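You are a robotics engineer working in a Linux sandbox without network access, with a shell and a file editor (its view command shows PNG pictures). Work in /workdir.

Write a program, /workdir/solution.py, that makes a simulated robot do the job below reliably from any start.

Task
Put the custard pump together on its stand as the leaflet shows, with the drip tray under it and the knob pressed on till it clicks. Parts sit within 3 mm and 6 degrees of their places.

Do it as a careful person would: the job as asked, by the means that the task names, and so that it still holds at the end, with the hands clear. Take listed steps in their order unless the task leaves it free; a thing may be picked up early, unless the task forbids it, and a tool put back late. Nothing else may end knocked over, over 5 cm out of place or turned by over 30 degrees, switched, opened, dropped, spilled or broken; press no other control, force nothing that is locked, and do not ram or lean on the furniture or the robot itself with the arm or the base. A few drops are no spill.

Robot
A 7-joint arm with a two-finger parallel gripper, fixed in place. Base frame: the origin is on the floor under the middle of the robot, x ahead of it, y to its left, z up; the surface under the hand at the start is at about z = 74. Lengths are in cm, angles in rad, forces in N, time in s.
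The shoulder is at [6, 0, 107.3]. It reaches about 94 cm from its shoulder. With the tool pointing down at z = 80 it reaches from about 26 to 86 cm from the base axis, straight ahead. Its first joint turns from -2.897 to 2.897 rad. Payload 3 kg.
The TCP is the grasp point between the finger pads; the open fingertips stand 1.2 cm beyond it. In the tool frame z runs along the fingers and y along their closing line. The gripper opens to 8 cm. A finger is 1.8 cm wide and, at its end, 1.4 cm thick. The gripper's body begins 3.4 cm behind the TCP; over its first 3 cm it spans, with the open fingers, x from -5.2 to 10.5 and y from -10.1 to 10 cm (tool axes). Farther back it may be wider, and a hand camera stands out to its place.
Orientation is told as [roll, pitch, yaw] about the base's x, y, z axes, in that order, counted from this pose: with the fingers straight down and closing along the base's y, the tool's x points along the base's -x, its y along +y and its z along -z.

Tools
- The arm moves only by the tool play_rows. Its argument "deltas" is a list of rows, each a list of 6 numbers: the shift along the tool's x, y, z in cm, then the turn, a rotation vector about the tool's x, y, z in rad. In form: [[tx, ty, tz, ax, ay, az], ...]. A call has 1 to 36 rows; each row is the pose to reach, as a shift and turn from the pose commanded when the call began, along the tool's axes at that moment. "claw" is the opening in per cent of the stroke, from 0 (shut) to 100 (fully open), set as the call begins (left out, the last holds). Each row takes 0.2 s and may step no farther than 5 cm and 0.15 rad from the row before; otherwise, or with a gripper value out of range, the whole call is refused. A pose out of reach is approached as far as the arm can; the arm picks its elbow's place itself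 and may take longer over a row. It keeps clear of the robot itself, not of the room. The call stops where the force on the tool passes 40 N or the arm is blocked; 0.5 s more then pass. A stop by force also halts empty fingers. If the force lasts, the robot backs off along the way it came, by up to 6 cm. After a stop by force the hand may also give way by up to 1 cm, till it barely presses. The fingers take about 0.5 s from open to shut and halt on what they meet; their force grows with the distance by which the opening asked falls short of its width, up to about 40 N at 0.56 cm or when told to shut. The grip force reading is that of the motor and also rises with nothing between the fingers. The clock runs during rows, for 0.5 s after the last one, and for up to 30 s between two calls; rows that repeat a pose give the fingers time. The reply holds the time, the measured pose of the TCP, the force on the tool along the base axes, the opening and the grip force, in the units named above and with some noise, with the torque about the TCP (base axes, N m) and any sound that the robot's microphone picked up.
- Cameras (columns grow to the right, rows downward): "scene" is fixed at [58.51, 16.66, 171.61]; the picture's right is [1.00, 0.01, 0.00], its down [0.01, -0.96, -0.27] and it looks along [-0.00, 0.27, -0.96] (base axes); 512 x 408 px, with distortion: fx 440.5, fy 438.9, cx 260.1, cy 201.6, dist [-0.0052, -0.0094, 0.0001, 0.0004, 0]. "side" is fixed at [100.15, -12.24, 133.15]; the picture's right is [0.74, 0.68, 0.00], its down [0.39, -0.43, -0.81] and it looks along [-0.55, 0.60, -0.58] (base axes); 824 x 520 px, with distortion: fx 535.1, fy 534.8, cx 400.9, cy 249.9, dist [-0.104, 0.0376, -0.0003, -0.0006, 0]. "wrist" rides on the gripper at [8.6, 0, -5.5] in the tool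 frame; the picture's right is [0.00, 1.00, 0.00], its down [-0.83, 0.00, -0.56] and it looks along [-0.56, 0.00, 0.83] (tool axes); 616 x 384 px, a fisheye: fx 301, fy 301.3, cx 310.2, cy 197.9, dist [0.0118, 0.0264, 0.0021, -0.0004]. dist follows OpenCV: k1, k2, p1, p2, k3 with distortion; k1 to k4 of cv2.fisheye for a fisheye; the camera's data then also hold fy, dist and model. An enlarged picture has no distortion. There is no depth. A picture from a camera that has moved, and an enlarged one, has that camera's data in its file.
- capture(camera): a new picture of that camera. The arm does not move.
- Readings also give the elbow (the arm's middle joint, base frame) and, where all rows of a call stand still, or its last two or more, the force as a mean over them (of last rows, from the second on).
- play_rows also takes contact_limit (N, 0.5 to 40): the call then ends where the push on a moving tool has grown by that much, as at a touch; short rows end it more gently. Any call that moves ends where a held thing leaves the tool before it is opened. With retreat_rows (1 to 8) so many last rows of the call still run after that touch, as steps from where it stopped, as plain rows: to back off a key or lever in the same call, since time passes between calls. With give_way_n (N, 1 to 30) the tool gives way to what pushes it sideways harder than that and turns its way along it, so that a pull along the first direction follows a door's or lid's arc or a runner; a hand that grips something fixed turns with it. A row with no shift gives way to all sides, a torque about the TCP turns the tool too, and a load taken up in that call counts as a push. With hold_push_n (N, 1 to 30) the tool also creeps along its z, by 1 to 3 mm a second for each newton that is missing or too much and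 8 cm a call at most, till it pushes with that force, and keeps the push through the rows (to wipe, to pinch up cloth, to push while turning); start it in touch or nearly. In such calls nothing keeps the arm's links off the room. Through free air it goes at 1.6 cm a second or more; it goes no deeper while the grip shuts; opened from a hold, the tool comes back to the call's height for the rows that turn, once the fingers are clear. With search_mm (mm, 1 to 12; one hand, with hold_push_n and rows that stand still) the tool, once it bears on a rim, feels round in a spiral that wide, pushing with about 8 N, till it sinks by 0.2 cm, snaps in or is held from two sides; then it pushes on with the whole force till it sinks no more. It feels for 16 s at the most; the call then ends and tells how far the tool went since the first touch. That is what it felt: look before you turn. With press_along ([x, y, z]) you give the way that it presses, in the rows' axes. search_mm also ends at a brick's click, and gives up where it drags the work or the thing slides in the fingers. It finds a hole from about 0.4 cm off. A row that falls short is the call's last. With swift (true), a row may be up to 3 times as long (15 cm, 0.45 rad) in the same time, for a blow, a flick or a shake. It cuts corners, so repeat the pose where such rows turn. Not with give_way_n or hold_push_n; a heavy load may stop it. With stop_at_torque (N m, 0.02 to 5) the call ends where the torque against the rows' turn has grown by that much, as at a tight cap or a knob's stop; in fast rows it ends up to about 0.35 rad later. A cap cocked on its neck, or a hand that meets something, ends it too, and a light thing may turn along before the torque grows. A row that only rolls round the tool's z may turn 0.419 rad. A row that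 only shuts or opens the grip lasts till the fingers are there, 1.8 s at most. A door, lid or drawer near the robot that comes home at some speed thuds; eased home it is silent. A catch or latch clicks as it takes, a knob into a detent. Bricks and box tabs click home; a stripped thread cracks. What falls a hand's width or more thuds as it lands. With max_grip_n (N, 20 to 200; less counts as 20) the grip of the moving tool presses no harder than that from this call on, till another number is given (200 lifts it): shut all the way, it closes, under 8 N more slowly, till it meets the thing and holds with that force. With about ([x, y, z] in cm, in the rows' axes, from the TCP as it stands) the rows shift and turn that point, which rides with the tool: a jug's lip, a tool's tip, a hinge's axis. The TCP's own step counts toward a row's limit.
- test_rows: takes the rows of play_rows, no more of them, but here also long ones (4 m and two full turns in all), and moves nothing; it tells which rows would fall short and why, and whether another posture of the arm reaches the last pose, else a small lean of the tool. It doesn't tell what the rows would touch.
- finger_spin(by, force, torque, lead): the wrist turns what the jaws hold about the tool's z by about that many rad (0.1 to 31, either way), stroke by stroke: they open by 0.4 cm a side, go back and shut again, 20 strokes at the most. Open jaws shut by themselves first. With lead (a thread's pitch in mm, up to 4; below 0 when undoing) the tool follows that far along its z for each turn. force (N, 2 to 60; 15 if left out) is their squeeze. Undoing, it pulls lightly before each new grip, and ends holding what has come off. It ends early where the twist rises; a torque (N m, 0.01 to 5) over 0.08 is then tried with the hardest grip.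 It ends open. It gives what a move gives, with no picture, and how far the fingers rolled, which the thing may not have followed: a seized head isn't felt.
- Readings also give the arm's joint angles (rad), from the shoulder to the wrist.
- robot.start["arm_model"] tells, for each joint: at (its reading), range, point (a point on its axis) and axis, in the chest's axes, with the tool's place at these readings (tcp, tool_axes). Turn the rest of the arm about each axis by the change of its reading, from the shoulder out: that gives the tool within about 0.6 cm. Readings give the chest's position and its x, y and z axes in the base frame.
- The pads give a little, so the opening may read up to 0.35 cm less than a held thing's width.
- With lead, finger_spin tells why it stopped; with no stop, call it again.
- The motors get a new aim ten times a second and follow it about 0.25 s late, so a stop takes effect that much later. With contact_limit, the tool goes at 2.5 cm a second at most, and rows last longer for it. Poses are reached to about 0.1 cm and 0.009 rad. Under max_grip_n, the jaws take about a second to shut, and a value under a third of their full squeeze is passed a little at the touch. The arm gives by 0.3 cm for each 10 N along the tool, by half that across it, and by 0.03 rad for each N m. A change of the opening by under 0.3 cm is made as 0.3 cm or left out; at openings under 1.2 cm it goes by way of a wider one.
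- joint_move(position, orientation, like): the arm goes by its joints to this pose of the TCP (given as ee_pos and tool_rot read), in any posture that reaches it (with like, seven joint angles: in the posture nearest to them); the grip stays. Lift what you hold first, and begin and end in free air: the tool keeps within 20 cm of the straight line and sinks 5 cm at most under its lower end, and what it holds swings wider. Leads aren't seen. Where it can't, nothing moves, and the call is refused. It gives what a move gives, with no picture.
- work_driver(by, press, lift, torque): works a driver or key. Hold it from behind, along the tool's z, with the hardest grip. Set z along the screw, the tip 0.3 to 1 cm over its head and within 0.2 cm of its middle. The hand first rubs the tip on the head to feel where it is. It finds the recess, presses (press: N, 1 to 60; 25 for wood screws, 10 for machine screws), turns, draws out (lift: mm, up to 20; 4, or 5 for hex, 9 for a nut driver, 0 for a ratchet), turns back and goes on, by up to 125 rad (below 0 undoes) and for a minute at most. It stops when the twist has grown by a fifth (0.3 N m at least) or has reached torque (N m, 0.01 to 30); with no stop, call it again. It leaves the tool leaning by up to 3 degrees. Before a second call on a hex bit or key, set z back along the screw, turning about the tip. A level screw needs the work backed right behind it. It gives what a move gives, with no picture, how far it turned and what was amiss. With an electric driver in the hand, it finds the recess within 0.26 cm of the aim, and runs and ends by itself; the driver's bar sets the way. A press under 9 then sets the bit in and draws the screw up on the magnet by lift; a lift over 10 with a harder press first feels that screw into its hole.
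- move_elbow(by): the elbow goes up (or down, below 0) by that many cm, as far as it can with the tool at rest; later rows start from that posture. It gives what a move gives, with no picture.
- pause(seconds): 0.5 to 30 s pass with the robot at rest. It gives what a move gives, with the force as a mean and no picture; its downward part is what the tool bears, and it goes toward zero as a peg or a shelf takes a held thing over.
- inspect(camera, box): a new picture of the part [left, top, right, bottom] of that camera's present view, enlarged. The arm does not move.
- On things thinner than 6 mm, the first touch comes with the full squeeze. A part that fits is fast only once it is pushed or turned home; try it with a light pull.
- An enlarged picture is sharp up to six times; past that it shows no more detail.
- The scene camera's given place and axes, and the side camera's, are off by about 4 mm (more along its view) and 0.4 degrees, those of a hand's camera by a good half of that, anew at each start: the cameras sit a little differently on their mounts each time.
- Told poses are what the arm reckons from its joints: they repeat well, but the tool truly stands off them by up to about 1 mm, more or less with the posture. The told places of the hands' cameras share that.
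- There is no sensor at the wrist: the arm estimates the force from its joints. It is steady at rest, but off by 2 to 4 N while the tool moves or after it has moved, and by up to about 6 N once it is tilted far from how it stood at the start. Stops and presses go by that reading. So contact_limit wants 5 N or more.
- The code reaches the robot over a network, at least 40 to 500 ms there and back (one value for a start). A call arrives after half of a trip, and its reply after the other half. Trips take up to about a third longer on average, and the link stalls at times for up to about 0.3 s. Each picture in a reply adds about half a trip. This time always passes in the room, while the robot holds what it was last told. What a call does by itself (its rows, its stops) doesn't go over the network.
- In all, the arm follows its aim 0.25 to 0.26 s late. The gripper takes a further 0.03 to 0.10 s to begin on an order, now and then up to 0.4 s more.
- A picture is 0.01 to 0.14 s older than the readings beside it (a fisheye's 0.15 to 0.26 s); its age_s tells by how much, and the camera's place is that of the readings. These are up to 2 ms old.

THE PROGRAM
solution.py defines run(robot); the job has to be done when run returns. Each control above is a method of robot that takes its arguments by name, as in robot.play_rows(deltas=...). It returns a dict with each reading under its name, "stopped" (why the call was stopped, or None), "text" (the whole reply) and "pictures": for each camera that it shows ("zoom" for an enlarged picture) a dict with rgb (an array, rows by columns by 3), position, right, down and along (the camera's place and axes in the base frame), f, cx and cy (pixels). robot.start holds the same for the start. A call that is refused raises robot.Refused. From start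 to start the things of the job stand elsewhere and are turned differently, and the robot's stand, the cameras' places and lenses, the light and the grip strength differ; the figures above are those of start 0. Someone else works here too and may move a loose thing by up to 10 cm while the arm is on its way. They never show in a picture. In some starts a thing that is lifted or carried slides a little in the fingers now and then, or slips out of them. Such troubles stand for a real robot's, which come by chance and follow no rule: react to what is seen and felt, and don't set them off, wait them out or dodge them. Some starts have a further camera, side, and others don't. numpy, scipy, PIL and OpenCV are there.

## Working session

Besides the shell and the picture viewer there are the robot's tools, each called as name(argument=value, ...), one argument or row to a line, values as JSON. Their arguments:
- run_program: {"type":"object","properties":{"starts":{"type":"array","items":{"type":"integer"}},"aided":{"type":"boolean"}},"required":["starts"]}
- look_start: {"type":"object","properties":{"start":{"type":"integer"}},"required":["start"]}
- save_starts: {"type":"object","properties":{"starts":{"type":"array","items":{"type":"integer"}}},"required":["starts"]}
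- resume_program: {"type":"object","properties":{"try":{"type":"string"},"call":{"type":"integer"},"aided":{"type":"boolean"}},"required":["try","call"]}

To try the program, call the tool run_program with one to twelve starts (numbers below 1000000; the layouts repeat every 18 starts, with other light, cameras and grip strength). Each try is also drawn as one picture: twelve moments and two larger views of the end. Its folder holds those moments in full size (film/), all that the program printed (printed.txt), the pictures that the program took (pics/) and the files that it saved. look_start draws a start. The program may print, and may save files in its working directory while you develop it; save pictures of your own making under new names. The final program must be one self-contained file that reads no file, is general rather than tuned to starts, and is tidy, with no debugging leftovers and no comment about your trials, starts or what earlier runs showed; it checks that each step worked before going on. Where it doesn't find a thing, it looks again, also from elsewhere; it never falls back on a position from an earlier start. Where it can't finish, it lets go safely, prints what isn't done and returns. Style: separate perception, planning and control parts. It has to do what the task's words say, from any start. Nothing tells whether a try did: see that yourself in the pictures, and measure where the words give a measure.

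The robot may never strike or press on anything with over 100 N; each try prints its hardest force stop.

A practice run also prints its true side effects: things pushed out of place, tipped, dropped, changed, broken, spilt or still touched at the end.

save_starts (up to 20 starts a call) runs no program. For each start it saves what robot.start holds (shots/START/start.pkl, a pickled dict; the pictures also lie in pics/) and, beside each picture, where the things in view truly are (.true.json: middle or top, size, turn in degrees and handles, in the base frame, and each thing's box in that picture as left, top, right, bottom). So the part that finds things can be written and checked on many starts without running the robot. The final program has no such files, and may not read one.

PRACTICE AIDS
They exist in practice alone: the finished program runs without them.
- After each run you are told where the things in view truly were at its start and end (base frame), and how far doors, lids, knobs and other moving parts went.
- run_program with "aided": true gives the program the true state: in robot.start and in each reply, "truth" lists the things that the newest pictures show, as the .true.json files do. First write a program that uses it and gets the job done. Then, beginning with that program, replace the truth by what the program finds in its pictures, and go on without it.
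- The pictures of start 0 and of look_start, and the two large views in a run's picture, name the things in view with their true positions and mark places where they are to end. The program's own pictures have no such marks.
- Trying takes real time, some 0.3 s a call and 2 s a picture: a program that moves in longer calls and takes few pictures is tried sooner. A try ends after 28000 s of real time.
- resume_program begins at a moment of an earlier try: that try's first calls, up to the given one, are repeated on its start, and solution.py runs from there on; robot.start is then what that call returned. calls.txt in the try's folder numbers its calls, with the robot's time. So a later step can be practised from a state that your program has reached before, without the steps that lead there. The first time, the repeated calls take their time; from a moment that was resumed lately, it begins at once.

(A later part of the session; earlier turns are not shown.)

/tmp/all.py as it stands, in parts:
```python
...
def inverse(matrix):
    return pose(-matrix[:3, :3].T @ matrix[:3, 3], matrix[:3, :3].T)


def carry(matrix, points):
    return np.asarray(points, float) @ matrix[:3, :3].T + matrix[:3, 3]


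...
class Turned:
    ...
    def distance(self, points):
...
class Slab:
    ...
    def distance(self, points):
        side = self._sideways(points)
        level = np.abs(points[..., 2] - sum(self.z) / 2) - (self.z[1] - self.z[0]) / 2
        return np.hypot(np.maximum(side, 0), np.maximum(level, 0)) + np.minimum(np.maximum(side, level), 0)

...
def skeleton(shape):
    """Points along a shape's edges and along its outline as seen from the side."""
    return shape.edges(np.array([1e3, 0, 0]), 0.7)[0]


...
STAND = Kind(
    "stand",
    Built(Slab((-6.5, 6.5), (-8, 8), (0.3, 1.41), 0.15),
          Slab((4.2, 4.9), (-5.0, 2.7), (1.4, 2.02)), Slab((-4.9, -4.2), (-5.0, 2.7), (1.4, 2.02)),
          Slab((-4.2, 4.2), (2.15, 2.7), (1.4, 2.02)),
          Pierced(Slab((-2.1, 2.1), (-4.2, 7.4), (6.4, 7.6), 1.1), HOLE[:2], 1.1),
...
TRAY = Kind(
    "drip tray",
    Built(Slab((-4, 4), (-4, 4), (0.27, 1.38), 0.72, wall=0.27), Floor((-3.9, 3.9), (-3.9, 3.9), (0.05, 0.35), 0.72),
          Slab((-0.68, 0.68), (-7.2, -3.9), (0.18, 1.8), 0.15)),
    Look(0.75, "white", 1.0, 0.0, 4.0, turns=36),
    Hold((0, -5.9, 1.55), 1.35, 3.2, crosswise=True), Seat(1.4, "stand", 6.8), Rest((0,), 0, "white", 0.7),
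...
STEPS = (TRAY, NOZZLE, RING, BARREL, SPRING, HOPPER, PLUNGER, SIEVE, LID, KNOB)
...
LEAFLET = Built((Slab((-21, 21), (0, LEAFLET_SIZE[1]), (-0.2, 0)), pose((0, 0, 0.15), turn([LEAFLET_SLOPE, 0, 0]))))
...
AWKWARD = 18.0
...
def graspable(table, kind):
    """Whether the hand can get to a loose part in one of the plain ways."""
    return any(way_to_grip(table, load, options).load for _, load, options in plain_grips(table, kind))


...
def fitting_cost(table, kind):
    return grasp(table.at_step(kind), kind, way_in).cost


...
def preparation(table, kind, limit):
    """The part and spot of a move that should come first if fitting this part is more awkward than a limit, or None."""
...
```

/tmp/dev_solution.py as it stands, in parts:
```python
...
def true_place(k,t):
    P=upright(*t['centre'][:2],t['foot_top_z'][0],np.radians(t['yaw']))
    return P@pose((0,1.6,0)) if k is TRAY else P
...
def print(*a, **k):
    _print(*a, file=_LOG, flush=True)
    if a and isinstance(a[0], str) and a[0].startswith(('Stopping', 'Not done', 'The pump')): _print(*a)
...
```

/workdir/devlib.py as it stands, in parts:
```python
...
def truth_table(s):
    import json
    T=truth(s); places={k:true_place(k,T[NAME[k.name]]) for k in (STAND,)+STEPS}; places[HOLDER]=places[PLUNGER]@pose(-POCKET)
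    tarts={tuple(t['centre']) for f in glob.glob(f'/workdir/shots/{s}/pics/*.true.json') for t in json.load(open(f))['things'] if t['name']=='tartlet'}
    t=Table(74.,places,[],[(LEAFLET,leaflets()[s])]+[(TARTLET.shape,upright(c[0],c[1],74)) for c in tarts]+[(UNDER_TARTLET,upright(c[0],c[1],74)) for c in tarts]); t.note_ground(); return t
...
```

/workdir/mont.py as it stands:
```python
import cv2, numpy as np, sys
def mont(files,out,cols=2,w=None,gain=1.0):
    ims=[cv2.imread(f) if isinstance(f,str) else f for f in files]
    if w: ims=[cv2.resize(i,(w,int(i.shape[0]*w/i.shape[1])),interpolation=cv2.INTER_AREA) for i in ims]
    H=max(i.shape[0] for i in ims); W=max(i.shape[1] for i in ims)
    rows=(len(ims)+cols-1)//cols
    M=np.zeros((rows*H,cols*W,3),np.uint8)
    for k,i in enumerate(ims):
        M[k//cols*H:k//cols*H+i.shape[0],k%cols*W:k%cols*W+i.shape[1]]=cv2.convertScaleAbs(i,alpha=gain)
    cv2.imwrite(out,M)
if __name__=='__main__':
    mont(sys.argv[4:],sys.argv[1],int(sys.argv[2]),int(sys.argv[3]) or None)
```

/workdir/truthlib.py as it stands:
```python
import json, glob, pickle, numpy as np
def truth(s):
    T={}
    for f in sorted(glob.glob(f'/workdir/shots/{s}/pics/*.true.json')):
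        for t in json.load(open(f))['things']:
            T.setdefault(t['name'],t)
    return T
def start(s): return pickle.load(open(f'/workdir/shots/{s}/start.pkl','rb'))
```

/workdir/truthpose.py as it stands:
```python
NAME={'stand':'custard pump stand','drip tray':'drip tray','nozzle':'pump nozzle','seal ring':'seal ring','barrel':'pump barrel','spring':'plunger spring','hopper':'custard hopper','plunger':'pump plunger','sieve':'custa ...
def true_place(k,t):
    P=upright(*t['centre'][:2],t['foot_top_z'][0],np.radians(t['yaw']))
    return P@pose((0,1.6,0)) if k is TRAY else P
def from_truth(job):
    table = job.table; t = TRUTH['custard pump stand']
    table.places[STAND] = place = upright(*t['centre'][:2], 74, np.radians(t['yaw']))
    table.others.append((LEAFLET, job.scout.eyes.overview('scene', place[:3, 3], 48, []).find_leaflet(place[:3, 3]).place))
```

```bash
cd /workdir && sed -n 108,186p runs/078_start112/log.txt | grep -v "capture\|inspect" | cut -c1-170 | head -70; cat > t112.py <<'E'
exec(open('/workdir/devlib.py').read())
t=truth_table(112%18)
t.places[STAND]=true_place(STAND,dict(centre=[22.3,58.4,77.8],yaw=-15.,tilt=0,foot_top_z=[74,81.6]))
print(t.places[STAND][:3,3], t.others[0][1][:3,3], 'stand-leaflet gap', LEAFLET.distance(carry(inverse(t.others[0][1])@t.places[STAND],skeleton(STAND.shape))).min())
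for k in STEPS: print(k.name, fitting_cost(t,k), graspable(t,k))
print(preparation(t,TRAY,AWKWARD))
E
python3 t112.py
```

```text
  #49 play_[11] {'contact_limit': 7} t79 [50.64, 33.1, 75.62] F[-0.5, -0.5, 0.7] w3.22/0 q3=0.08 
  #50 play_[1] {'claw': 0.0} t80 [50.64, 33.1, 75.63] F[-0.5, -0.4, 0.8] w1.33/37 q3=0.08 
   held drip tray 0.41/0.00 slid [ 0.04  0.03 -0.05] turn [-0.04  0.01  0.02] err [ 0.05 -0.09  0.03] tilt 0.2/0 yaw -0.5 nom err [ 0.07 -0.04 -0.01] 
  #52 play_[6]  t83 [50.6, 33.07, 79.14] F[-0.2, 0.2, -0.2] w1.33/37 q3=0.06 
     neigh #53 ring 0.50 share 1.00 scale 19 moved 0.25 cpu 1.0
     neigh #53 spring 0.18 share 1.00 scale 14 moved 1.09 cpu 1.7
  #54 play_[15]  t91 [28.81, 45.14, 92.97] F[-0.4, -0.4, -0.5] w1.33/37 q3=0.18 
   held drip tray 0.40/0.41 slid [0.02 0.   0.08] turn [ 0.    0.16 -0.  ] err [-0.02 -0.11  0.01] tilt 0.1/0 yaw -0.0 nom err [ 0.01 -0.07  0.04] 
   resting stand 0.01 moved [-0.94  1.16  0.  ] err [ 5.66 -4.88  0.02] tilt 0.0/0 yaw 14.8
Looking again: the stand is not where it was.
FREE_HAND  (after #56)
  #57 play_[15]  t96 [50.6, 33.1, 79.59] F[-0.1, 0.2, 0.1] w1.33/37 q3=0.04 
  #58 play_[15] {'contact_limit': 7} t99 [50.67, 33.12, 77.18] F[-0.5, 1.1, 0.5] w0.00/28 q3=0.06 stopped in row 10: the held thing left the tool; the commanded pose is n
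Looking again: the drip tray has slipped out of the fingers.
FREE_HAND  (after #58)
  #59 play_[1] {'claw': 40.0} t100 [50.66, 33.11, 77.18] F[-1.2, 0.6, 0.1] w3.19/0 q3=0.07 
  #60 play_[7]  t102 [50.64, 33.1, 82.19] F[-0.1, 0.0, -0.2] w3.19/0 q3=0.04 
SURVEY drip tray (after #60)
  #61 play_[10]  t104 [50.6, 33.06, 106.01] F[-0.5, -0.9, 0.0] w3.19/0 q3=0.01 
  #62 joint[0]  t108 [0.61, 41.7, 106.04] F[-0.7, -0.3, -0.4] w3.19/0 q3=0.05 
  #63 play_[1] {'claw': 100.0} t108 [0.61, 41.71, 106.03] F[-0.6, -0.3, -0.3] w8.00/0 q3=0.05 
   find wide stand 0.83@0.2
   find zoom stand 0.87@0.1
   find wide sieve 1.30@0.2 0.30@40.7
   find wide lid 1.42@0.4 0.70@42.1 0.42@27.9
   find wide parts holder 0.90@0.4 0.40@75.5
   resting plunger 0.43 moved [-0.01 -0.   -0.  ] err [-0.15 -0.2   0.02] tilt 0.0/0
   resting plunger 0.02 moved [ 0.24 -0.06 -0.  ] err [-5.4  -0.48  0.02] tilt 0.0/0
   find wide hopper 0.79@0.1 0.59@24.0 0.36@26.7
   find wide drip tray 0.87@0.4 0.79@64.5 0.51@27.5
   find zoom lid 0.47@21.2
   find zoom drip tray 1.04@0.3
   find zoom lid 0.58@41.7
   find zoom drip tray 0.62@64.4
   find wide seal ring 1.31@0.4
   find wide spring 0.75@0.3
   find wide knob 1.35@0.4 0.78@8.6 0.53@26.0
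   find wide nozzle 1.05@0.4
   find wide barrel 1.13@0.4 0.59@33.0 0.34@40.0
   strays drip tray 0.28@[36. 12.] 0.08@[-19.  66.] true ([49.9, 37.5, 74.9], 0)
   find wide drip tray 0.85@0.3 0.42@64.1
   find zoom lid 0.44@21.1
   find zoom drip tray 0.91@0.5
   strays drip tray  true ([49.9, 37.5, 74.9], 0)
EXAMINE drip tray (after #71)
  #72 joint[0]  t124 [25.48, 46.9, 106.01] F[0.2, -0.9, -0.3] w8.00/0 q3=0.01 
  #73 joint[0]  t126 [49.59, 38.82, 106.08] F[-0.2, 0.1, -0.3] w8.00/0 q3=0.01 
  #74 play_[10]  t128 [49.38, 38.98, 84.99] F[0.6, 1.4, -0.4] w8.00/0 q3=0.03 
  #76 joint[0]  t133 [49.54, 38.89, 85.01] F[-0.6, 0.1, -0.3] w8.00/0 q3=-0.01 
   fallen drip tray 0.57 lead [49.5 38.9 74. ] err [-0.02  0.03  0.02] tilt 0.0/0 yaw -0.5 cpu 58
   placed stand (array([22.2, 58.3, 74. ]), 'err [-0.07 -0.05  0.02] tilt 0.0/0 yaw -0.7')
   placed sieve (array([ 3.8, 67.5, 74. ]), 'err [-0.08  0.03  0.07] tilt 0.0/0')
   placed lid (array([27.2, 36.8, 74. ]), 'err [-0.21 -0.08  0.02] tilt 0.0/0')
   placed parts holder (array([44.4, 56. , 74. ]), 'err [-0.1  -0.21  0.07] tilt 0.0/0 yaw -0.7')
   placed plunger (array([47.1, 56.1, 74.5]), 'err [-0.15 -0.2   0.02] tilt 0.0/0')
   placed hopper (array([11.2, 41.7, 74. ]), 'err [-0.08  0.01  0.02] tilt 0.0/0')
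   placed drip tray (array([49.7, 39.1, 74. ]), 'err [-0.02  0.03  0.02] tilt 0.0/0 yaw -0.5')
   placed seal ring (array([58.3, 38.9, 74. ]), 'err [-0.2  -0.23  0.02] tilt 0.0/0')
   placed spring (array([39.3, 45. , 74. ]), 'err [-0.2  -0.07  0.04] tilt 0.0/0')
   placed knob (array([55.5, 58.6, 74. ]), 'err [-0.11 -0.21  0.07] tilt 0.0/0')
   placed nozzle (array([48.6, 61.6, 74. ]), 'err [-0.15 -0.28  0.02] tilt 0.0/0')
   placed barrel (array([53.2, 49.4, 74. ]), 'err [-0.19 -0.2   0.02] tilt 0.0/0')
   preparation ('hopper', array([13. , 41.7, 74. ]), 0) cpu 72.5
PUT_ASIDE hopper (after #77)
PICK hopper (after #77)
[22.3 58.4 74. ] [32.93 72.61 74.  ] stand-leaflet gap 8.487161719853594
drip tray 19.10993080989782 True
nozzle 4.801448563105636 True
seal ring 7.68204154939853 True
barrel 1.4727553621758769 True
spring 3.5640377311643565 True
hopper 0.8121511301580335 True
plunger 1.1674376135490738 True
sieve 4.1872330721951325 True
lid 4.079040566272911 True
knob 2.392412221776662 True
(Kind(name='hopper', shape=<__main__.Turned object at 0x7f1d15782c30>, look=Look(least=0.6, colour='', height=7.2, inner=0.0, outer=5.3, rim=5.2, turns=1), hold=Hold(point=(0, 5.15, 6.6), width=0.35, opening=2.4, squeeze_to=0.0, crosswise=False, snug=False, leeway=0.0), seat=Seat(height=12.2, onto='barrel', travel=1.4, drop=0.0), rest=Rest(leans=(0, 56, 90, 180), rights=14, colour='steel', anchor=4.3, holds=(Hold(point=(0, -5.15, 6.3), width=0.35, opening=2.4, squeeze_to=0.0, crosswise=False, snug=False, leeway=0.0), Hold(point=(0, 5.15, 6.3), width=0.35, opening=2.4, squeeze_to=0.0, crosswise=False, snug=False, leeway=0.0)), reversible=False), other_holds=()), array([[ 1.  ,  0.  ,  0.  , 12.94],
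       [ 0.  ,  1.  ,  0.  , 41.9 ],
       [ 0.  ,  0.  ,  1.  , 74.  ],
       [ 0.  ,  0.  ,  0.  ,  1.  ]]))
```

View /workdir/runs/078_start112/film.png

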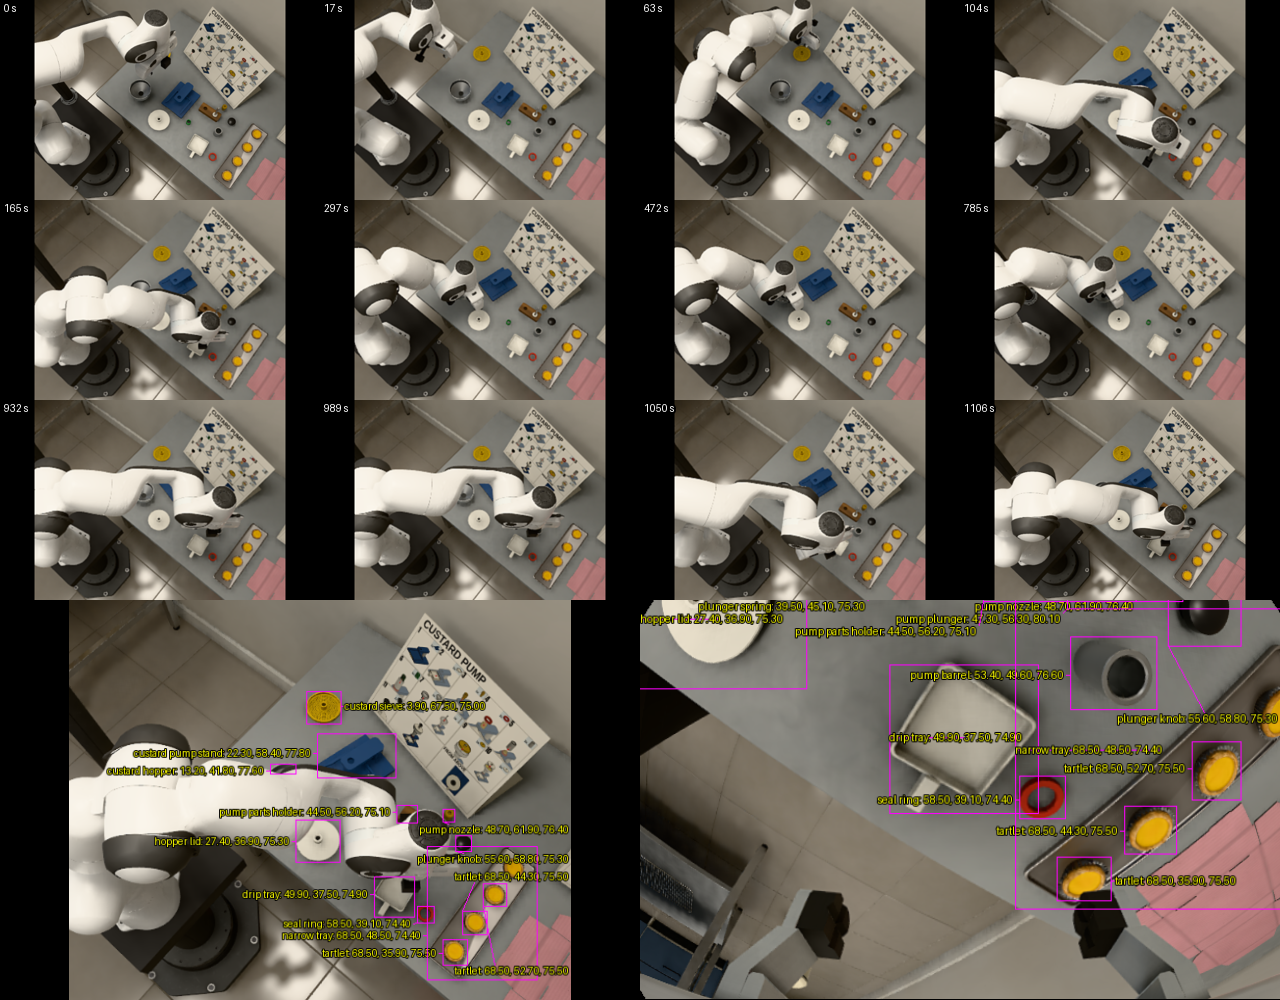

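```bash
cd /workdir && ls && wc -l src/*.py && cat src/k_plan.py
```

```text
L
S
bench_plan.py
bench_stand.py
bench_stand2.py
build.sh
debug_tail.py
devlib.py
exp_bystand.py
exp_chord.py
exp_drop.py
exp_flip.py
exp_flip2.py
exp_flip3.py
exp_flip4.py
exp_floor.py
exp_intray.py
exp_mirage.py
exp_plunger.py
exp_resume100.py
exp_resume86.py
exp_ring.py
exp_ring2.py
explib.py
final_042.py
final_062.py
final_067.py
gen_stand.py
leaflets.pkl
margins.py
measure.py
mkexp.sh
mont.py
mount0.npy
onstand.pkl
pics
ringexp.py
ringpicks.py
runs
shots
solution.py
src
src_062
src_067
src_before_flip
src_before_harden
src_before_tidy
start0
sub.py
t100.py
t112.py
t_hand.py
t_hand2.py
t_mir.py
t_rim.py
t_round.py
t_sp.py
t_yellow.py
test_cal.py
test_fallen.py
test_find.py
test_held.py
test_neigh.py
test_plan.py
tp2.py
tp3.py
tp4.py
tp_ring.py
tp_tray.py
truthlib.py
truthpose.py
why.py
why100.py
   102 src/a_head.py
   226 src/b_shapes.py
   204 src/c_parts.py
   101 src/c_robot.py
   143 src/d_view.py
   118 src/e_fit.py
   143 src/f_find.py
   158 src/g_table.py
   264 src/h_eyes.py
   281 src/i_scout.py
   527 src/k_plan.py
   128 src/m_arm.py
   276 src/p_job.py
  2671 total


# ======================================================================================
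# Planning: clearances, routes, grasps and ways into the seats
# ======================================================================================

AMPLE = 2.5
HOVER = 4.0
SHORT = 0.25
LOOK_HEIGHT = 7.0
AWKWARD = 18.0
STEEPEST = 1.3
TILTS = np.radians([0, 10, -10, 18, -18, 26, -26, 34, -34, 42, -42, 48, -48])
TRAY_WAYS = [[(0, -7.6, HOVER), (0, -7.6, 0.03), (0, 0.08, 0.03)]] + [
    [(x, y, height + HOVER), (x, y, height), (0, -0.7, height), (0, -0.7, 0.03), (0, 0.08, 0.03)]
    for x, y, height in ((0, -7.2, 1.6), (0, -7.2, 3.0), (7, -0.7, 1.2), (-7, -0.7, 1.2),
                         (7, -0.7, 3.0), (-7, -0.7, 3.0))]


@dataclass
class Choice:
    """Tool poses to pass through and how awkward they are; for a grasp, also the load that it gives."""

    cost: float
    tools: np.ndarray = None
    load: Load = None


def planned(choice, message):
    """The tool poses of a choice; a trouble if there was no way."""
    if choice.tools is None:
        raise Trouble(message, weight=2)
    return choice.tools


def gaps(balls, solids, level):
    """For the table and each solid, and for each pose, the least gap that the balls leave."""
    centres, radii = balls[..., :3], balls[..., 3]
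    least = [(centres[..., 2] - radii).min(axis=1) - level]
    for shape, place in solids:
        middle, half = bounds(shape)
        local = carry(inverse(place), centres)
        near = np.all(np.abs(local - middle) < half + (radii + AMPLE)[..., None], axis=-1)
        room = np.full(radii.shape, AMPLE)
        room[near] = shape.distance(local[near]) - radii[near]
        least.append(room.min(axis=1))
    return np.minimum(least, AMPLE)


def robot_gaps(table, tools, opening, load=None):
    hand = hand_balls(round(opening, 1))
    balls = [placed(hand if load is None else np.vstack([hand, load.balls()]), tools),
             Posture(tools).balls() + [0, 0, 0, 1.0]]
    return gaps(np.concatenate(balls, axis=1), table.obstacles(), table.level)


def strain(tools):
    """How hard each pose is on the arm; infinite where it cannot be taken."""
    posture = Posture(tools)
    roll, bend, twist = posture.joints[:, 4:].T
    tilt = np.arccos(np.clip(-tools[:, 2, 2], -1, 1))
    excess = np.array([(2.5 - posture.spare) / 2.2, (posture.spare - 43) / 4, (np.abs(roll) - 0.95) / 0.3,
                       (-0.3 - bend) / 0.2, (np.abs(twist - TWIST_MIDDLE) - TWIST_SPAN) / 0.2 + 1,
                       (tilt - 0.8) / (STEEPEST - 0.8)]).clip(0)
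    cost = 2 * roll ** 2 + 0.1 * twist ** 2 + 7 * np.sum(excess ** 2, axis=0)
    return np.where(excess.max(axis=0) < 1, cost, np.inf)


def easiest(table, options, opening, load=None, leeway=0.0):
    """The least awkward of several options, each a series of tool poses; the last poses are checked first."""
    options = np.array(options)
    costs = strain(options.reshape(-1, 4, 4)).reshape(options.shape[:2]).max(axis=1)
    room = np.full((len(table.obstacles()) + 1, len(options)), AMPLE)
    for step in reversed(range(options.shape[1])):
        possible = np.isfinite(costs)
        if not possible.any():
            return Choice(np.inf)
        room[:, possible] = np.minimum(room[:, possible], robot_gaps(table, options[possible, step], opening, load))
        costs[room.min(axis=0) < -leeway] = np.inf
    costs += np.sum(np.maximum(1.8 - room, 0) ** 2, axis=0)
    return Choice(costs.min(), options[costs.argmin()] if np.isfinite(costs.min()) else None)


def within_reach(tools, spare=0.8):
    """The poses, drawn toward the robot as far as needed."""
    tools = np.array(tools)
    for _ in range(4):
        lacking = np.maximum(spare - Posture(tools).spare, 0)[:, None]
        tools[:, :3, 3] -= lacking * unit((tools[:, :3, 3] - SHOULDER) * [1, 1, 0])
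    return tools


def to_polar(tool):
    """Azimuth, radius, height, two angles of lean and the wrist's twist."""
    offset = tool[:3, 3] - SHOULDER
    local = turn(-heading(offset) * UP) @ tool[:3, :3]
    swing = turn_onto(-UP, local[:, 2])
    twist, joint = -heading(-(swing.T @ local)[:, 0]), Posture(tool[None]).joints[0, 6]
    return np.r_[heading(offset), np.hypot(*offset[:2]), tool[2, 3], turn_vector(swing)[:2],
                 joint + wrap(twist - joint)]


def from_polar(values):
    azimuth, radius, height, lean_x, lean_y, twist = values
    spin = turn(azimuth * UP)
    return pose(SHOULDER * [1, 1, 0] + spin @ [radius, 0, height],
                spin @ turn([lean_x, lean_y, 0]) @ tool_rotation(-twist))


def route(table, start, goal, opening, load=None):
    """Three legs of tool poses from start to goal: up as far as needed, round the robot's axis, and down."""
    first, last = to_polar(start), to_polar(goal)
    spare = min(0.8, *Posture(np.array([start, goal])).spare)
    best = Choice(np.inf)
    detours = sorted((rise + pull, rise, pull) for rise in np.arange(0, 33, 2.5) for pull in (0, 8, 18))
    for detour, rise, pull in detours:
        if 0.4 * detour >= best.cost:
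            break
        high = [np.r_[end[0], max(end[1] - pull, min(end[1], 38)), max(first[2], last[2]) + rise, end[3:]]
                for end in (first, last)]
        knots = np.array([first, *high, last])
        counts = np.int32(np.linalg.norm(np.diff(knots, axis=0) * [70, 1, 1, 14, 14, 14], axis=1) / 1.8) + 1
        tools = within_reach([start] + [from_polar(near + share * (far - near))
                                        for near, far, count in zip(knots, knots[1:], counts)
                                        for share in np.arange(1, count + 1) / count], spare)
        room = robot_gaps(table, tools, opening, load)
        cost = 0.4 * detour + np.sum((AMPLE - room[1:]) ** 2)
        if np.all(room >= np.minimum(room[:, :1], 0) - 0.05) and cost < best.cost:
            best = Choice(cost, np.split(tools[1:], np.cumsum(counts)[:2]))
    if best.tools is None:
        raise Trouble("there is no clear route for the arm")
    return best.tools


def parking_poses(table, eye):
    """High poses beside the work from which the arm hides little of it from an eye, best first."""
    centre = table.centre()
    points = np.array([centre + (x, y, 0) for x in range(-36, 37, 6) for y in range(-36, 37, 6)
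                       if np.hypot(x, y) < 37 and 40 < np.linalg.norm((centre + (x, y, 0) - SHOULDER)[:2]) < 88])
    azimuths = np.clip(heading(centre - SHOULDER) + np.array([-1.0, -0.7, -0.35, 0, 0.35, 0.7, 1.0]), -1.7, 1.7)
    tools = np.array([from_polar([azimuth, radius, table.level + 32, 0, 0, 0])
                      for azimuth in azimuths for radius in (32, 42)])
    balls, rays = Posture(tools).balls(), unit(points - eye)
    offsets = balls[:, :, None, :3] - eye
    hides = np.linalg.norm(offsets - dot(offsets, rays) * rays, axis=-1) < balls[:, :, 3:] + 6
    costs = hides.any(axis=1).mean(axis=1) + 0.001 * np.linalg.norm(tools[:, :3, 3] - centre, axis=1)
    first = tools[costs.argmin()]
    return first, tools[np.argmin(costs + (np.linalg.norm(tools[:, :3, 3] - first[:3, 3], axis=1) < 25))]


def lookouts(table):
    """Poses from which the hand camera looks down on the table, part by part."""
    azimuth = heading(table.centre() - SHOULDER)
    return [from_polar([azimuth + aside, 48, table.level + 32, 0, 0, 0]) for aside in (0, 0.4, -0.4)]


def calibration_poses(table, kind):
    """Poses that show a thing to the hand camera from all round and in several parts of its picture."""
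    over = table.places[kind][:3, 3] + (LOOK_HEIGHT + 4) * UP
    azimuth = heading(over - SHOULDER)
    views = ((1.2, 0, 0), (0, 0, 0), (0, 0, 10), (0, 0, -10), (0, -0.45, 0), (-1.6, 0, 0), (-3.1, 0, 0))
    return [easiest(table, [[pose(over + lift * UP, tool_rotation(azimuth - twist, tilt)) @ pose((0, aside, 0))]
                            for lift in (0, 3, 6, 10)], STROKE) for twist, tilt, aside in views]


def viewing_poses(table, kind, point, opening, lens_at):
    """Two poses from which the hand camera sees, from different sides, a part that may rest at a point; best first.

    It stands back to look under what covers the point.
    """
    over = point + max(2 * bounds(kind.shape)[1][2] + 5, 11) * UP
    points = np.array([carry(place, [1.5, 0, 1]) for place in spun(pose(point), 8)])
    solids, choices = Built(*table.solids()), []
    covered = point[2] < table.level + 4 and hidden(points, point + 30 * UP, solids, 25.0).mean() > 0.3
    yaws = heading(point - SHOULDER) + np.arange(-1.6, 3.3, 0.4)
    for yaw, back in itertools.product(yaws, (0, 6, 12) if covered else (0,)):
        tools = within_reach([pose(over, tool_rotation(yaw)) @ pose((back, 0, -lift)) for lift in (0, 4, 8, 13)])
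        choice = easiest(table, tools[:, None], opening)
        if np.isfinite(choice.cost):
            lens = lens_at(choice.tools[0])
            unseen = hidden(points, lens.eye, solids, 25.0) | ~lens.shows(lens.project(points), 30)
            choices.append((choice.cost + back + 30 * unseen.mean(), unit(lens.eye - point), choice.tools[0]))
    pairs = [(first[0] + second[0] + 25 * first[1] @ second[1], first[2], second[2])
             for first, second in itertools.combinations(sorted(choices, key=lambda choice: choice[0]), 2)]
    return min(pairs, key=lambda pair: pair[0])[1:] if pairs else ()


def tip_reach(tilt):
    """How far below the pads' pivot the fingers end when the tool is tilted."""
    return (FINGERTIP - PAD_PIVOT) * np.cos(tilt) + FINGER_HALF_WIDTH * abs(np.sin(tilt))


def grip_of(hold, tilt, flip):
    """The tool's pose in an upright part's axes. The fingers reach no deeper for a tilt."""
    rotation = tool_rotation(np.pi / 2 * hold.crosswise + flip, tilt)
    return pose(hold.point + (tip_reach(tilt) - FINGERTIP) * UP, rotation) @ pose(-PAD_PIVOT * UP)


def alike(kind, place):
    """The poses in which a part would fill the same room."""
    return [place] if kind is TRAY else spun(place, 24)


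def along(tool, offsets, spacing=2.0):
    """The tool shifted through a series of offsets, with poses in between."""
    offsets = np.array(offsets, float)
    points = [offsets[0]] + [near + share * (far - near) for near, far in zip(offsets, offsets[1:])
                             for share in np.linspace(0, 1, int(np.linalg.norm(far - near) / spacing) + 2)[1:]]
    return np.array([shifted(tool, point) for point in points])


def way_in(table, load):
    """How to bring a held part into its seat: the tool's poses from the hover to the release."""
    kind, seat = load.kind, table.seat(load.kind)
    if load.hold.squeeze_to or (kind is TRAY and load.hold.point != TRAY.hold.point):
        return Choice(np.inf)
    if kind is not TRAY:
        offsets = np.outer([kind.seat.travel + HOVER, kind.seat.drop], UP)
        return easiest(table, [along(goal @ inverse(load.place), offsets, 2.5) for goal in alike(kind, seat)],
                       load.hold.opening)
    tool, best = seat @ inverse(load.place), Choice(np.inf)
    for rank, way in enumerate(TRAY_WAYS):
        offsets = np.array(way) @ seat[:3, :3].T
        tools = along(tool, offsets)
        cost = (5 * (rank > 0) + rank / 2 + easiest(table, [tools], load.hold.opening).cost
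                + easiest(table.without(STAND), [tools], 0.0, load).cost)
        if cost < best.cost:
            best = Choice(cost, np.array([shifted(tool, offset) for offset in offsets]))
    return best


def way_out(table, load, tool, on_pump):
    """How to take a part that has just been gripped clear of what it rests on."""
    place, seat = tool @ load.place, table.seat(load.kind)
    if on_pump and load.kind is TRAY:
        if gap(place, seat)[0] < 0.3 and (way := way_in(table, load).tools) is not None:
            return tool @ inverse(way[-1]) @ way[::-1]
        out = carry(inverse(seat), place[:3, 3])[1] - TRAY_WAYS[0][0][1]
        return along(tool, [1.5 * UP, 1.5 * UP - out * seat[:3, 1]])
    lifted = within_reach([shifted(tool, (3.5 + on_pump * load.kind.seat.travel) * UP)], 0.3)
    if on_pump or robot_gaps(table, lifted, load.hold.width, load).min() > 0:
        return lifted
    ways = [along(tool, [lift * UP, lift * UP - LOOK_HEIGHT * tool[:3, 2]], 1.0) for lift in (1.6, 1.0, 0.5, 0.2)]
    return max(ways, key=lambda way: np.minimum(robot_gaps(table, way, load.hold.width, load), 0).sum())


def way_onto(table, kind, opening):
    """How to bring the fingertips down on top of a part in its seat."""
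    top = carry(table.seat(kind), kind.shape.height * UP)
    for tilt in TILTS:
        tips = pose((0.05 + FINGER_HALF_WIDTH * abs(np.sin(tilt))) * UP, tool_rotation(0, tilt)) @ pose(-FINGERTIP * UP)
        options = [along(spot @ tips, np.outer([kind.seat.travel + HOVER, 0], UP)) for spot in spun(pose(top), 24)]
        choice = easiest(table.without(kind).without(table.base_of(kind)), options, opening)
        if choice.cost < AWKWARD:
            return choice
    return Choice(np.inf)


def sighting_pose(table, load, opening, hover, lens_at, points):
    """A pose near the hover from which the hand camera sees the points past the held part."""
    back = -unit(hover[:3, 0] * [1, 1, 0])
    best = Choice(np.inf, hover)
    shifts = [away * back + aside * np.cross(UP, back) + lift * UP for away, aside, lift in
              itertools.product((0, 2, 4, 6, 8, 11, 15), (0, 5, -5, 10, -10, 15, -15), (0, 2.5, 5, 9, 13))]
    for shift in sorted(shifts, key=np.linalg.norm):
        tool, cost = shifted(hover, shift), 0.3 * np.linalg.norm(shift)
        if cost >= best.cost:
            break
        lens = lens_at(tool)
        screens = Built((load.kind.shape, tool @ load.place), *finger_screens(opening, tool))
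        cost += 30 * np.mean(hidden(points, lens.eye, screens, 25.0) | ~lens.shows(lens.project(points), 8))
        cost += 20 * max(0.65 - unit(lens.eye - points.mean(axis=0))[2], 0)
        if cost < best.cost and np.isfinite(easiest(table, [[tool]], opening, load).cost):
            best = Choice(cost, tool)
    return best.tools


def way_down(table, load, spot):
    """How to put a held part on the table at a spot; the last bit of the way is left to be felt.

    A lid on its edge falls toward the fingers, so they come and go along their length.
    """
    if abs(np.pi - lean(load.place) - lean(spot)) > STEEPEST:
        return Choice(np.inf)
    tools = [goal @ inverse(squared(load.place, np.array([0, 1, 0])) if lean(spot) > 0.1 else load.place)
             for goal in alike(load.kind, spot)]
    on_edge = load.kind is LID and not is_upright(spot)
    options = [along(tool, [-LOOK_HEIGHT * tool[:3, 2] if on_edge else HOVER * UP, SHORT * UP])
               for tool in tools if tool[2, 2] < 0 and abs(tool[2, 1]) < 0.6]
    return easiest(table, options, load.hold.opening) if options else Choice(np.inf)


def approach(tool, backward):
    return along(tool, np.outer([LOOK_HEIGHT, 0], backward), 2.5)


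def usual_grips(kind, place):
    """For each way to take a part from its top: the price, the load, and the options from the look at it down."""
    standing = is_upright(place)
    for hold, tilt in itertools.product((kind.hold, *kind.other_holds), TILTS):
        if hold.snug and tilt:
            continue
        price = (14 * tilt ** 2 + 3 * abs(tilt) if standing else 3 * tilt ** 2 + 3) + 4 * (hold is not kind.hold)
        for flip in (0, np.pi) if any(hold.point[:2]) else (0,):
            grip = grip_of(hold, tilt, flip)
            tools = [spot @ grip for spot in alike(kind, place)]
            yield (price, Load(kind, hold, inverse(grip)),
                   [approach(tool, UP if standing else -tool[:3, 2]) for tool in tools])


def fallen_grips(kind, place, level):
    """The same for a part that lies or stands on its head; the fingers close along the table."""
    ways = itertools.product(TILTS, kind.rest.holds, ends(kind, place), (0, np.pi), (1.0, 0.6))
    for tilt, hold, end, side, depth in ways:
        yaw = heading(end[:, 2])
        point = carry(squared(end, turn(yaw * UP)[:, 1]), hold.point)
        bite = min(depth + 0.2 * abs(np.sin(tilt)), point[2] - level - 0.22)
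        if bite < 0.27 or (depth < 1 and bite < depth):
            continue
        rotation = tool_rotation(yaw + side + np.pi / 2 * hold.crosswise, tilt)
        tool = pose(point + (tip_reach(tilt) - bite) * UP, rotation) @ pose(-PAD_PIVOT * UP)
        load = Load(kind, hold, inverse(tool) @ end)
        tools = [spot @ inverse(load.place) for spot in spun(end, 12 if lean(end) > np.pi - 0.2 else 1)]
        yield (3 * tilt ** 2 + 6 * max(1 - bite, 0) + 2 * hold.crosswise, load,
               [approach(tool, -tool[:3, 2]) for tool in tools])


def slanted_grips(kind, place):
    """The same for a part in a tight spot: from any side of its axis, if need be with the fingertips alone."""
    holds = [replace(hold, leeway=0.15) for hold in kind.rest.holds if not any(hold.point[:2])]
    for bite, hold, end, side in itertools.product((0.8, 0.35), holds, ends(kind, place), (0, np.pi)):
        tilts, asides = ((0,), (0, 0.45, -0.45)) if hold.crosswise else (np.radians(np.arange(-90, 91, 15)), (0,))
        for tilt, aside in itertools.product(tilts, asides):
            rotation = tool_rotation(side + np.pi / 2 * hold.crosswise, tilt)
            grip = pose(hold.point, turn([0, np.pi / 2, 0]) @ rotation) @ pose((aside, 0, bite - FINGERTIP))
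            tools = [tool for spot in spun(end, 48) if (tool := spot @ grip)[2, 2] < -np.cos(STEEPEST)]
            if tools:
                yield (8 + 6 * (1 - bite + abs(aside)), Load(kind, hold, inverse(grip)),
                       [approach(tool, -tool[:3, 2]) for tool in tools])


def plain_grips(table, kind):
    place = table.places[kind]
    yield from usual_grips(kind, place)
    if not is_upright(place):
        yield from fallen_grips(kind, place, table.level)


def way_to_grip(table, load, options):
    """The easiest option that pinches no rim or rail too; where room is short, with the fingers opened less."""
    options = np.array(options)
    walls = table.solids(without=[kind for kind in table.places if kind not in (STAND, TRAY) or kind is load.kind])
    room = gaps(placed(hand_balls(load.hold.width), options[:, -1]), walls, -np.inf).min(axis=0)
    options = options[room > -0.05 - load.hold.leeway]
    for price, hold in ((0, load.hold), (2, load.hold.tight())) if len(options) else ():
        if (choice := easiest(table, options, hold.opening, leeway=hold.leeway)).tools is not None:
            return Choice(price + choice.cost, choice.tools, replace(load, hold=hold))
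    return Choice(np.inf)


def graspable(table, kind):
    """Whether the hand can get to a loose part in one of the plain ways."""
    return any(way_to_grip(table, load, options).load for _, load, options in plain_grips(table, kind))


def grips(table, kind):
    place = table.places[kind]
    return plain_grips(table, kind) if is_upright(place) or graspable(table, kind) else slanted_grips(kind, place)


def possible_loads(table, kind):
    """The ways of holding a loose part that the hand can get to."""
    return list(filter(None, (way_to_grip(table, load, options).load for _, load, options in grips(table, kind))))


def grasp(table, kind, onward):
    """The best grasp of a loose part; `onward` prices what follows with that load."""
    best, rest = Choice(np.inf), table.without(kind)
    for price, load, options in grips(table, kind):
        if price < best.cost and price + (taking := way_to_grip(table, load, options)).cost < best.cost:
            cost = price + taking.cost + onward(rest, taking.load).cost
            if cost < best.cost:
                best = replace(taking, cost=cost)
    return best


def free_points(table, kind, radius):
    """Points among the things on the table with a radius free round them, nearest and roomiest first."""
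    solids = table.without(kind).solids()
    low, high = table.ground.min(axis=0), table.ground.max(axis=0)
    points = np.array([(x, y, table.level)
                       for x in np.arange(low[0], high[0], 2.0) for y in np.arange(low[1], high[1], 2.0)
                       if cv2.pointPolygonTest(table.ground, (float(x), float(y)), True) > 0.4 * radius + 0.5])
    room = np.min([shape.distance(carry(inverse(place), points + 0.7 * UP)) for shape, place in solids], axis=0)
    reach = np.linalg.norm((points - SHOULDER)[:, :2], axis=1)
    cost = (0.1 * np.linalg.norm(points - table.places[kind][:3, 3], axis=1) + np.maximum(radius + 7 - room, 0)
            + 0.5 * np.maximum(np.abs(reach - 60) - 12, 0))
    chosen = []
    for index in np.argsort(cost):
        if room[index] > radius + 1.5 and all(np.linalg.norm(points[index] - point) > 4.2 for point in chosen):
            chosen.append(points[index])
    return chosen[:16]


def standing_spots(table, kind):
    middle, half = bounds(kind.shape)
    yaws = heading(table.seat(kind)[:, 0]) + np.array([0, 0.9, -0.9] if kind is TRAY else [0])
    return [upright(*point, yaw) @ pose(-middle * [1, 1, 0])
            for point in free_points(table, kind, 0.8 * np.linalg.norm(half[:2])) for yaw in yaws]


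def leaning_spots(table, kind, leans):
    """Free places for a part with its axis at one of these leans, in degrees."""
    places = [(point, resting(kind, point, np.radians(angle), yaw))
              for point in free_points(table, kind, 0.6 * bounds(kind.shape)[1].max() + 0.5)
              for angle in leans for yaw in np.arange(12) * np.pi / 6]
    spots = [shifted(place, (point - middle_of(kind.shape, place)) * [1, 1, 0]) for point, place in places]
    solids = Built(*table.solids([kind]))
    return [spot for spot in spots if solids.distance(carry(spot, skeleton(kind.shape))).min() > 1.2]


def lying_spots(table, kind):
    return leaning_spots(table, kind, [angle for angle in kind.rest.leans if 0 < angle < 120][:1])


def first_spot(table, kind, loads, spots, limit=AWKWARD):
    """The first of the spots on which the part can be put down with one of the loads, or None."""
    rest = table.without(kind)
    return next((spot for spot in spots if any(way_down(rest, load, spot).cost < limit for load in loads)), None)


def way_to_rest(table, load, tool):
    """How to put a held part back, or down where there is room: standing or lying if it can be, else as it hangs."""
    kind, held = load.kind, table.with_place(load.kind, tool @ load.place)
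    spots = [*load.vacated, *standing_spots(held, kind), *lying_spots(held, kind)]
    if (spot := first_spot(held, kind, [load], spots, np.inf)) is not None:
        return way_down(table, load, spot)
    reach = max(load.balls()[:, 2].max(), FINGERTIP) + SHORT
    return easiest(table, [along(pose(point, tool_rotation(yaw)), np.outer([reach + HOVER, reach], UP))
                           for point in free_points(held, kind, 1.0) for yaw in np.arange(12) * np.pi / 6],
                   load.hold.opening, load)


def fitting_cost(table, kind):
    return grasp(table.at_step(kind), kind, way_in).cost


def hinders(table, other, kind, limit):
    """Whether a part would be easier to fit, or could be taken at all, without another."""
    cleared = table.without(other)
    return fitting_cost(cleared, kind) < limit or graspable(cleared, kind) > graspable(table, kind)


def set_aside(table, moved, for_kind, limit=AWKWARD):
    """A spot on which one part stands so that it and another (or the same) are easy to take, or None."""
    loads = possible_loads(table, moved)

    def serves(spot):
        afters = (table.with_place(moved, spot @ upright(miss, miss, 0, 0.1 * miss)) for miss in (0.35, -0.35))
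        return first_spot(table, moved, loads, [spot]) is not None and all(
            fitting_cost(after, moved) < limit and (moved is for_kind or graspable(after, for_kind))
            for after in afters)

    return next(filter(serves, standing_spots(table, moved)), None)


def lay_better(table, kind):
    """A spot for a fallen part that cannot be stood up in one go, or None.

    It is let go where it rights itself, or toppled if it is on its head, or brought out of a tight spot,
    or laid so that it can be fitted from there.
    """
    loads = possible_loads(table, kind)
    if not loads:
        return None
    spot = first_spot(table, kind, loads, leaning_spots(table, kind, [kind.rest.rights])) if kind.rest.rights else None
    if spot is None and lean(table.places[kind]) > 2.2:
        return first_spot(table, kind, loads, leaning_spots(table, kind, (95, 115)))
    if spot is None and (kind in table.in_tray() or not graspable(table, kind)):
        return first_spot(table, kind, loads, lying_spots(table, kind))
    if spot is not None or fitting_cost(table, kind) < AWKWARD + 6 or not (spots := lying_spots(table, kind)):
        return spot
    then = table.at_step(kind).without(kind)
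    endings = sorted(((price + way_in(then, load).cost, load)
                      for price, load, _ in fallen_grips(kind, spots[0], table.level)),
                     key=lambda ending: ending[0])[:10]

    def fits_from(spot):
        takes = ((price, load, spot @ inverse(load.place)) for price, load in endings if price < AWKWARD)
        return any(price + easiest(then.with_place(kind, spot), [approach(tool, -tool[:3, 2])], load.hold.opening).cost
                   < AWKWARD + 3 for price, load, tool in takes)

    return first_spot(table, kind, loads, filter(fits_from, spots))


def better_spot(table, kind, limit):
    """Where to move a fallen part so that it stands, or at least lies better, or None."""
    spot = set_aside(table, kind, kind, limit)
    return lay_better(table, kind) if spot is None and not is_upright(table.places[kind]) else spot


def preparation(table, kind, limit):
    """The part and spot of a move that should come first if fitting this part is more awkward than a limit, or None."""
    for stray in table.in_tray():
        if (spot := better_spot(table, stray, limit)) is not None:
            return stray, spot
        if TRAY in table.fitted and (spot := set_aside(table.without(stray), TRAY, TRAY, 2 * limit)) is not None:
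            return TRAY, spot
    for later in table.loose():
        then = table.at_step(later)
        for other in then.loose()[1:]:
            then = then.without(other)
        if later is not kind and not graspable(then, later) and (spot := set_aside(table, later, later)) is not None:
            return later, spot
    if not is_upright(table.places[kind]) and (spot := better_spot(table, kind, limit)) is not None:
        return kind, spot
    cost = fitting_cost(table, kind)
    if cost < limit + 6 * (not is_upright(table.places[kind])):
        return None
    sites = [table.places[kind][:3, 3], table.seat(kind)[:3, 3]]
    parts = sorted(table.loose(), key=lambda other: np.linalg.norm(sites - table.places[other][:3, 3], axis=1).min())
    for bearable in (limit, min(cost - 4, 2 * limit)):
        for moved in parts:
            if bearable >= limit and (moved is kind or hinders(table, moved, kind, bearable)):
                if (spot := set_aside(table, moved, kind, bearable)) is not None:
                    return moved, spot
    return None
```

```bash
cd /workdir && cat t112.py && cat build.sh mkexp.sh exp_bystand.py
```

```text
exec(open('/workdir/devlib.py').read())
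t=truth_table(112%18)
t.places[STAND]=true_place(STAND,dict(centre=[22.3,58.4,77.8],yaw=-15.,tilt=0,foot_top_z=[74,81.6]))
print(t.places[STAND][:3,3], t.others[0][1][:3,3], 'stand-leaflet gap', LEAFLET.distance(carry(inverse(t.others[0][1])@t.places[STAND],skeleton(STAND.shape))).min())
for k in STEPS: print(k.name, fitting_cost(t,k), graspable(t,k))
print(preparation(t,TRAY,AWKWARD))
#!/bin/bash
cd /workdir
cat src/*.py > solution.py
if [ "$1" != final ]; then cat truthpose.py debug_tail.py >> solution.py; fi
python3 -c "import ast;ast.parse(open('solution.py').read())" && wc -l solution.py
#!/bin/bash
cd /workdir; cat src/*.py truthpose.py debug_tail.py > solution.py; cat >> solution.py <<F

$(cat $1)
F
python3 -c "import ast;ast.parse(open('solution.py').read())"
def _run(robot):
    job = Job(robot); table = job.table; scout = job.scout; arm = job.arm
    rng = np.random.default_rng(int(abs(robot.start['ee_pos'][0] * 1000 + robot.start['pictures']['scene']['f'] * 10)))
    kind = BARREL
    state = dict(stage=0)
    adv = job.advance
    def advance():
        if state['stage'] == 0 and scout.calibrated and table.next_part() is kind and not preparation(table, kind, AWKWARD):
            job.pick(kind, way_in)
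            goal = way_in(table, arm.load).tools[0]
            angle = rng.uniform(-np.pi, 0)
            aside = table.places[STAND][:3, :3] @ (rng.uniform(4.2, 6.5) * np.array([np.cos(angle), np.sin(angle), 0]))
            arm.travel(table, shifted(goal, aside))
            state['stage'] = 1
            print('PLANTING', aside.round(1))
            job.let_go(upright(*(arm.tool @ arm.load.place)[:2, 3], table.level)); arm.rise(5)
            raise Trouble('PLANTED part lost')
        if kind in table.fitted: raise Impasse('test over')
        adv()
    job.advance = advance
    try: job.assemble()
    except (Impasse, *job.troubles) as reason: print(f"Stopping: {reason}.")
    job.withdraw(); print('The pump', kind.name, [k.name for k in table.fitted])
```

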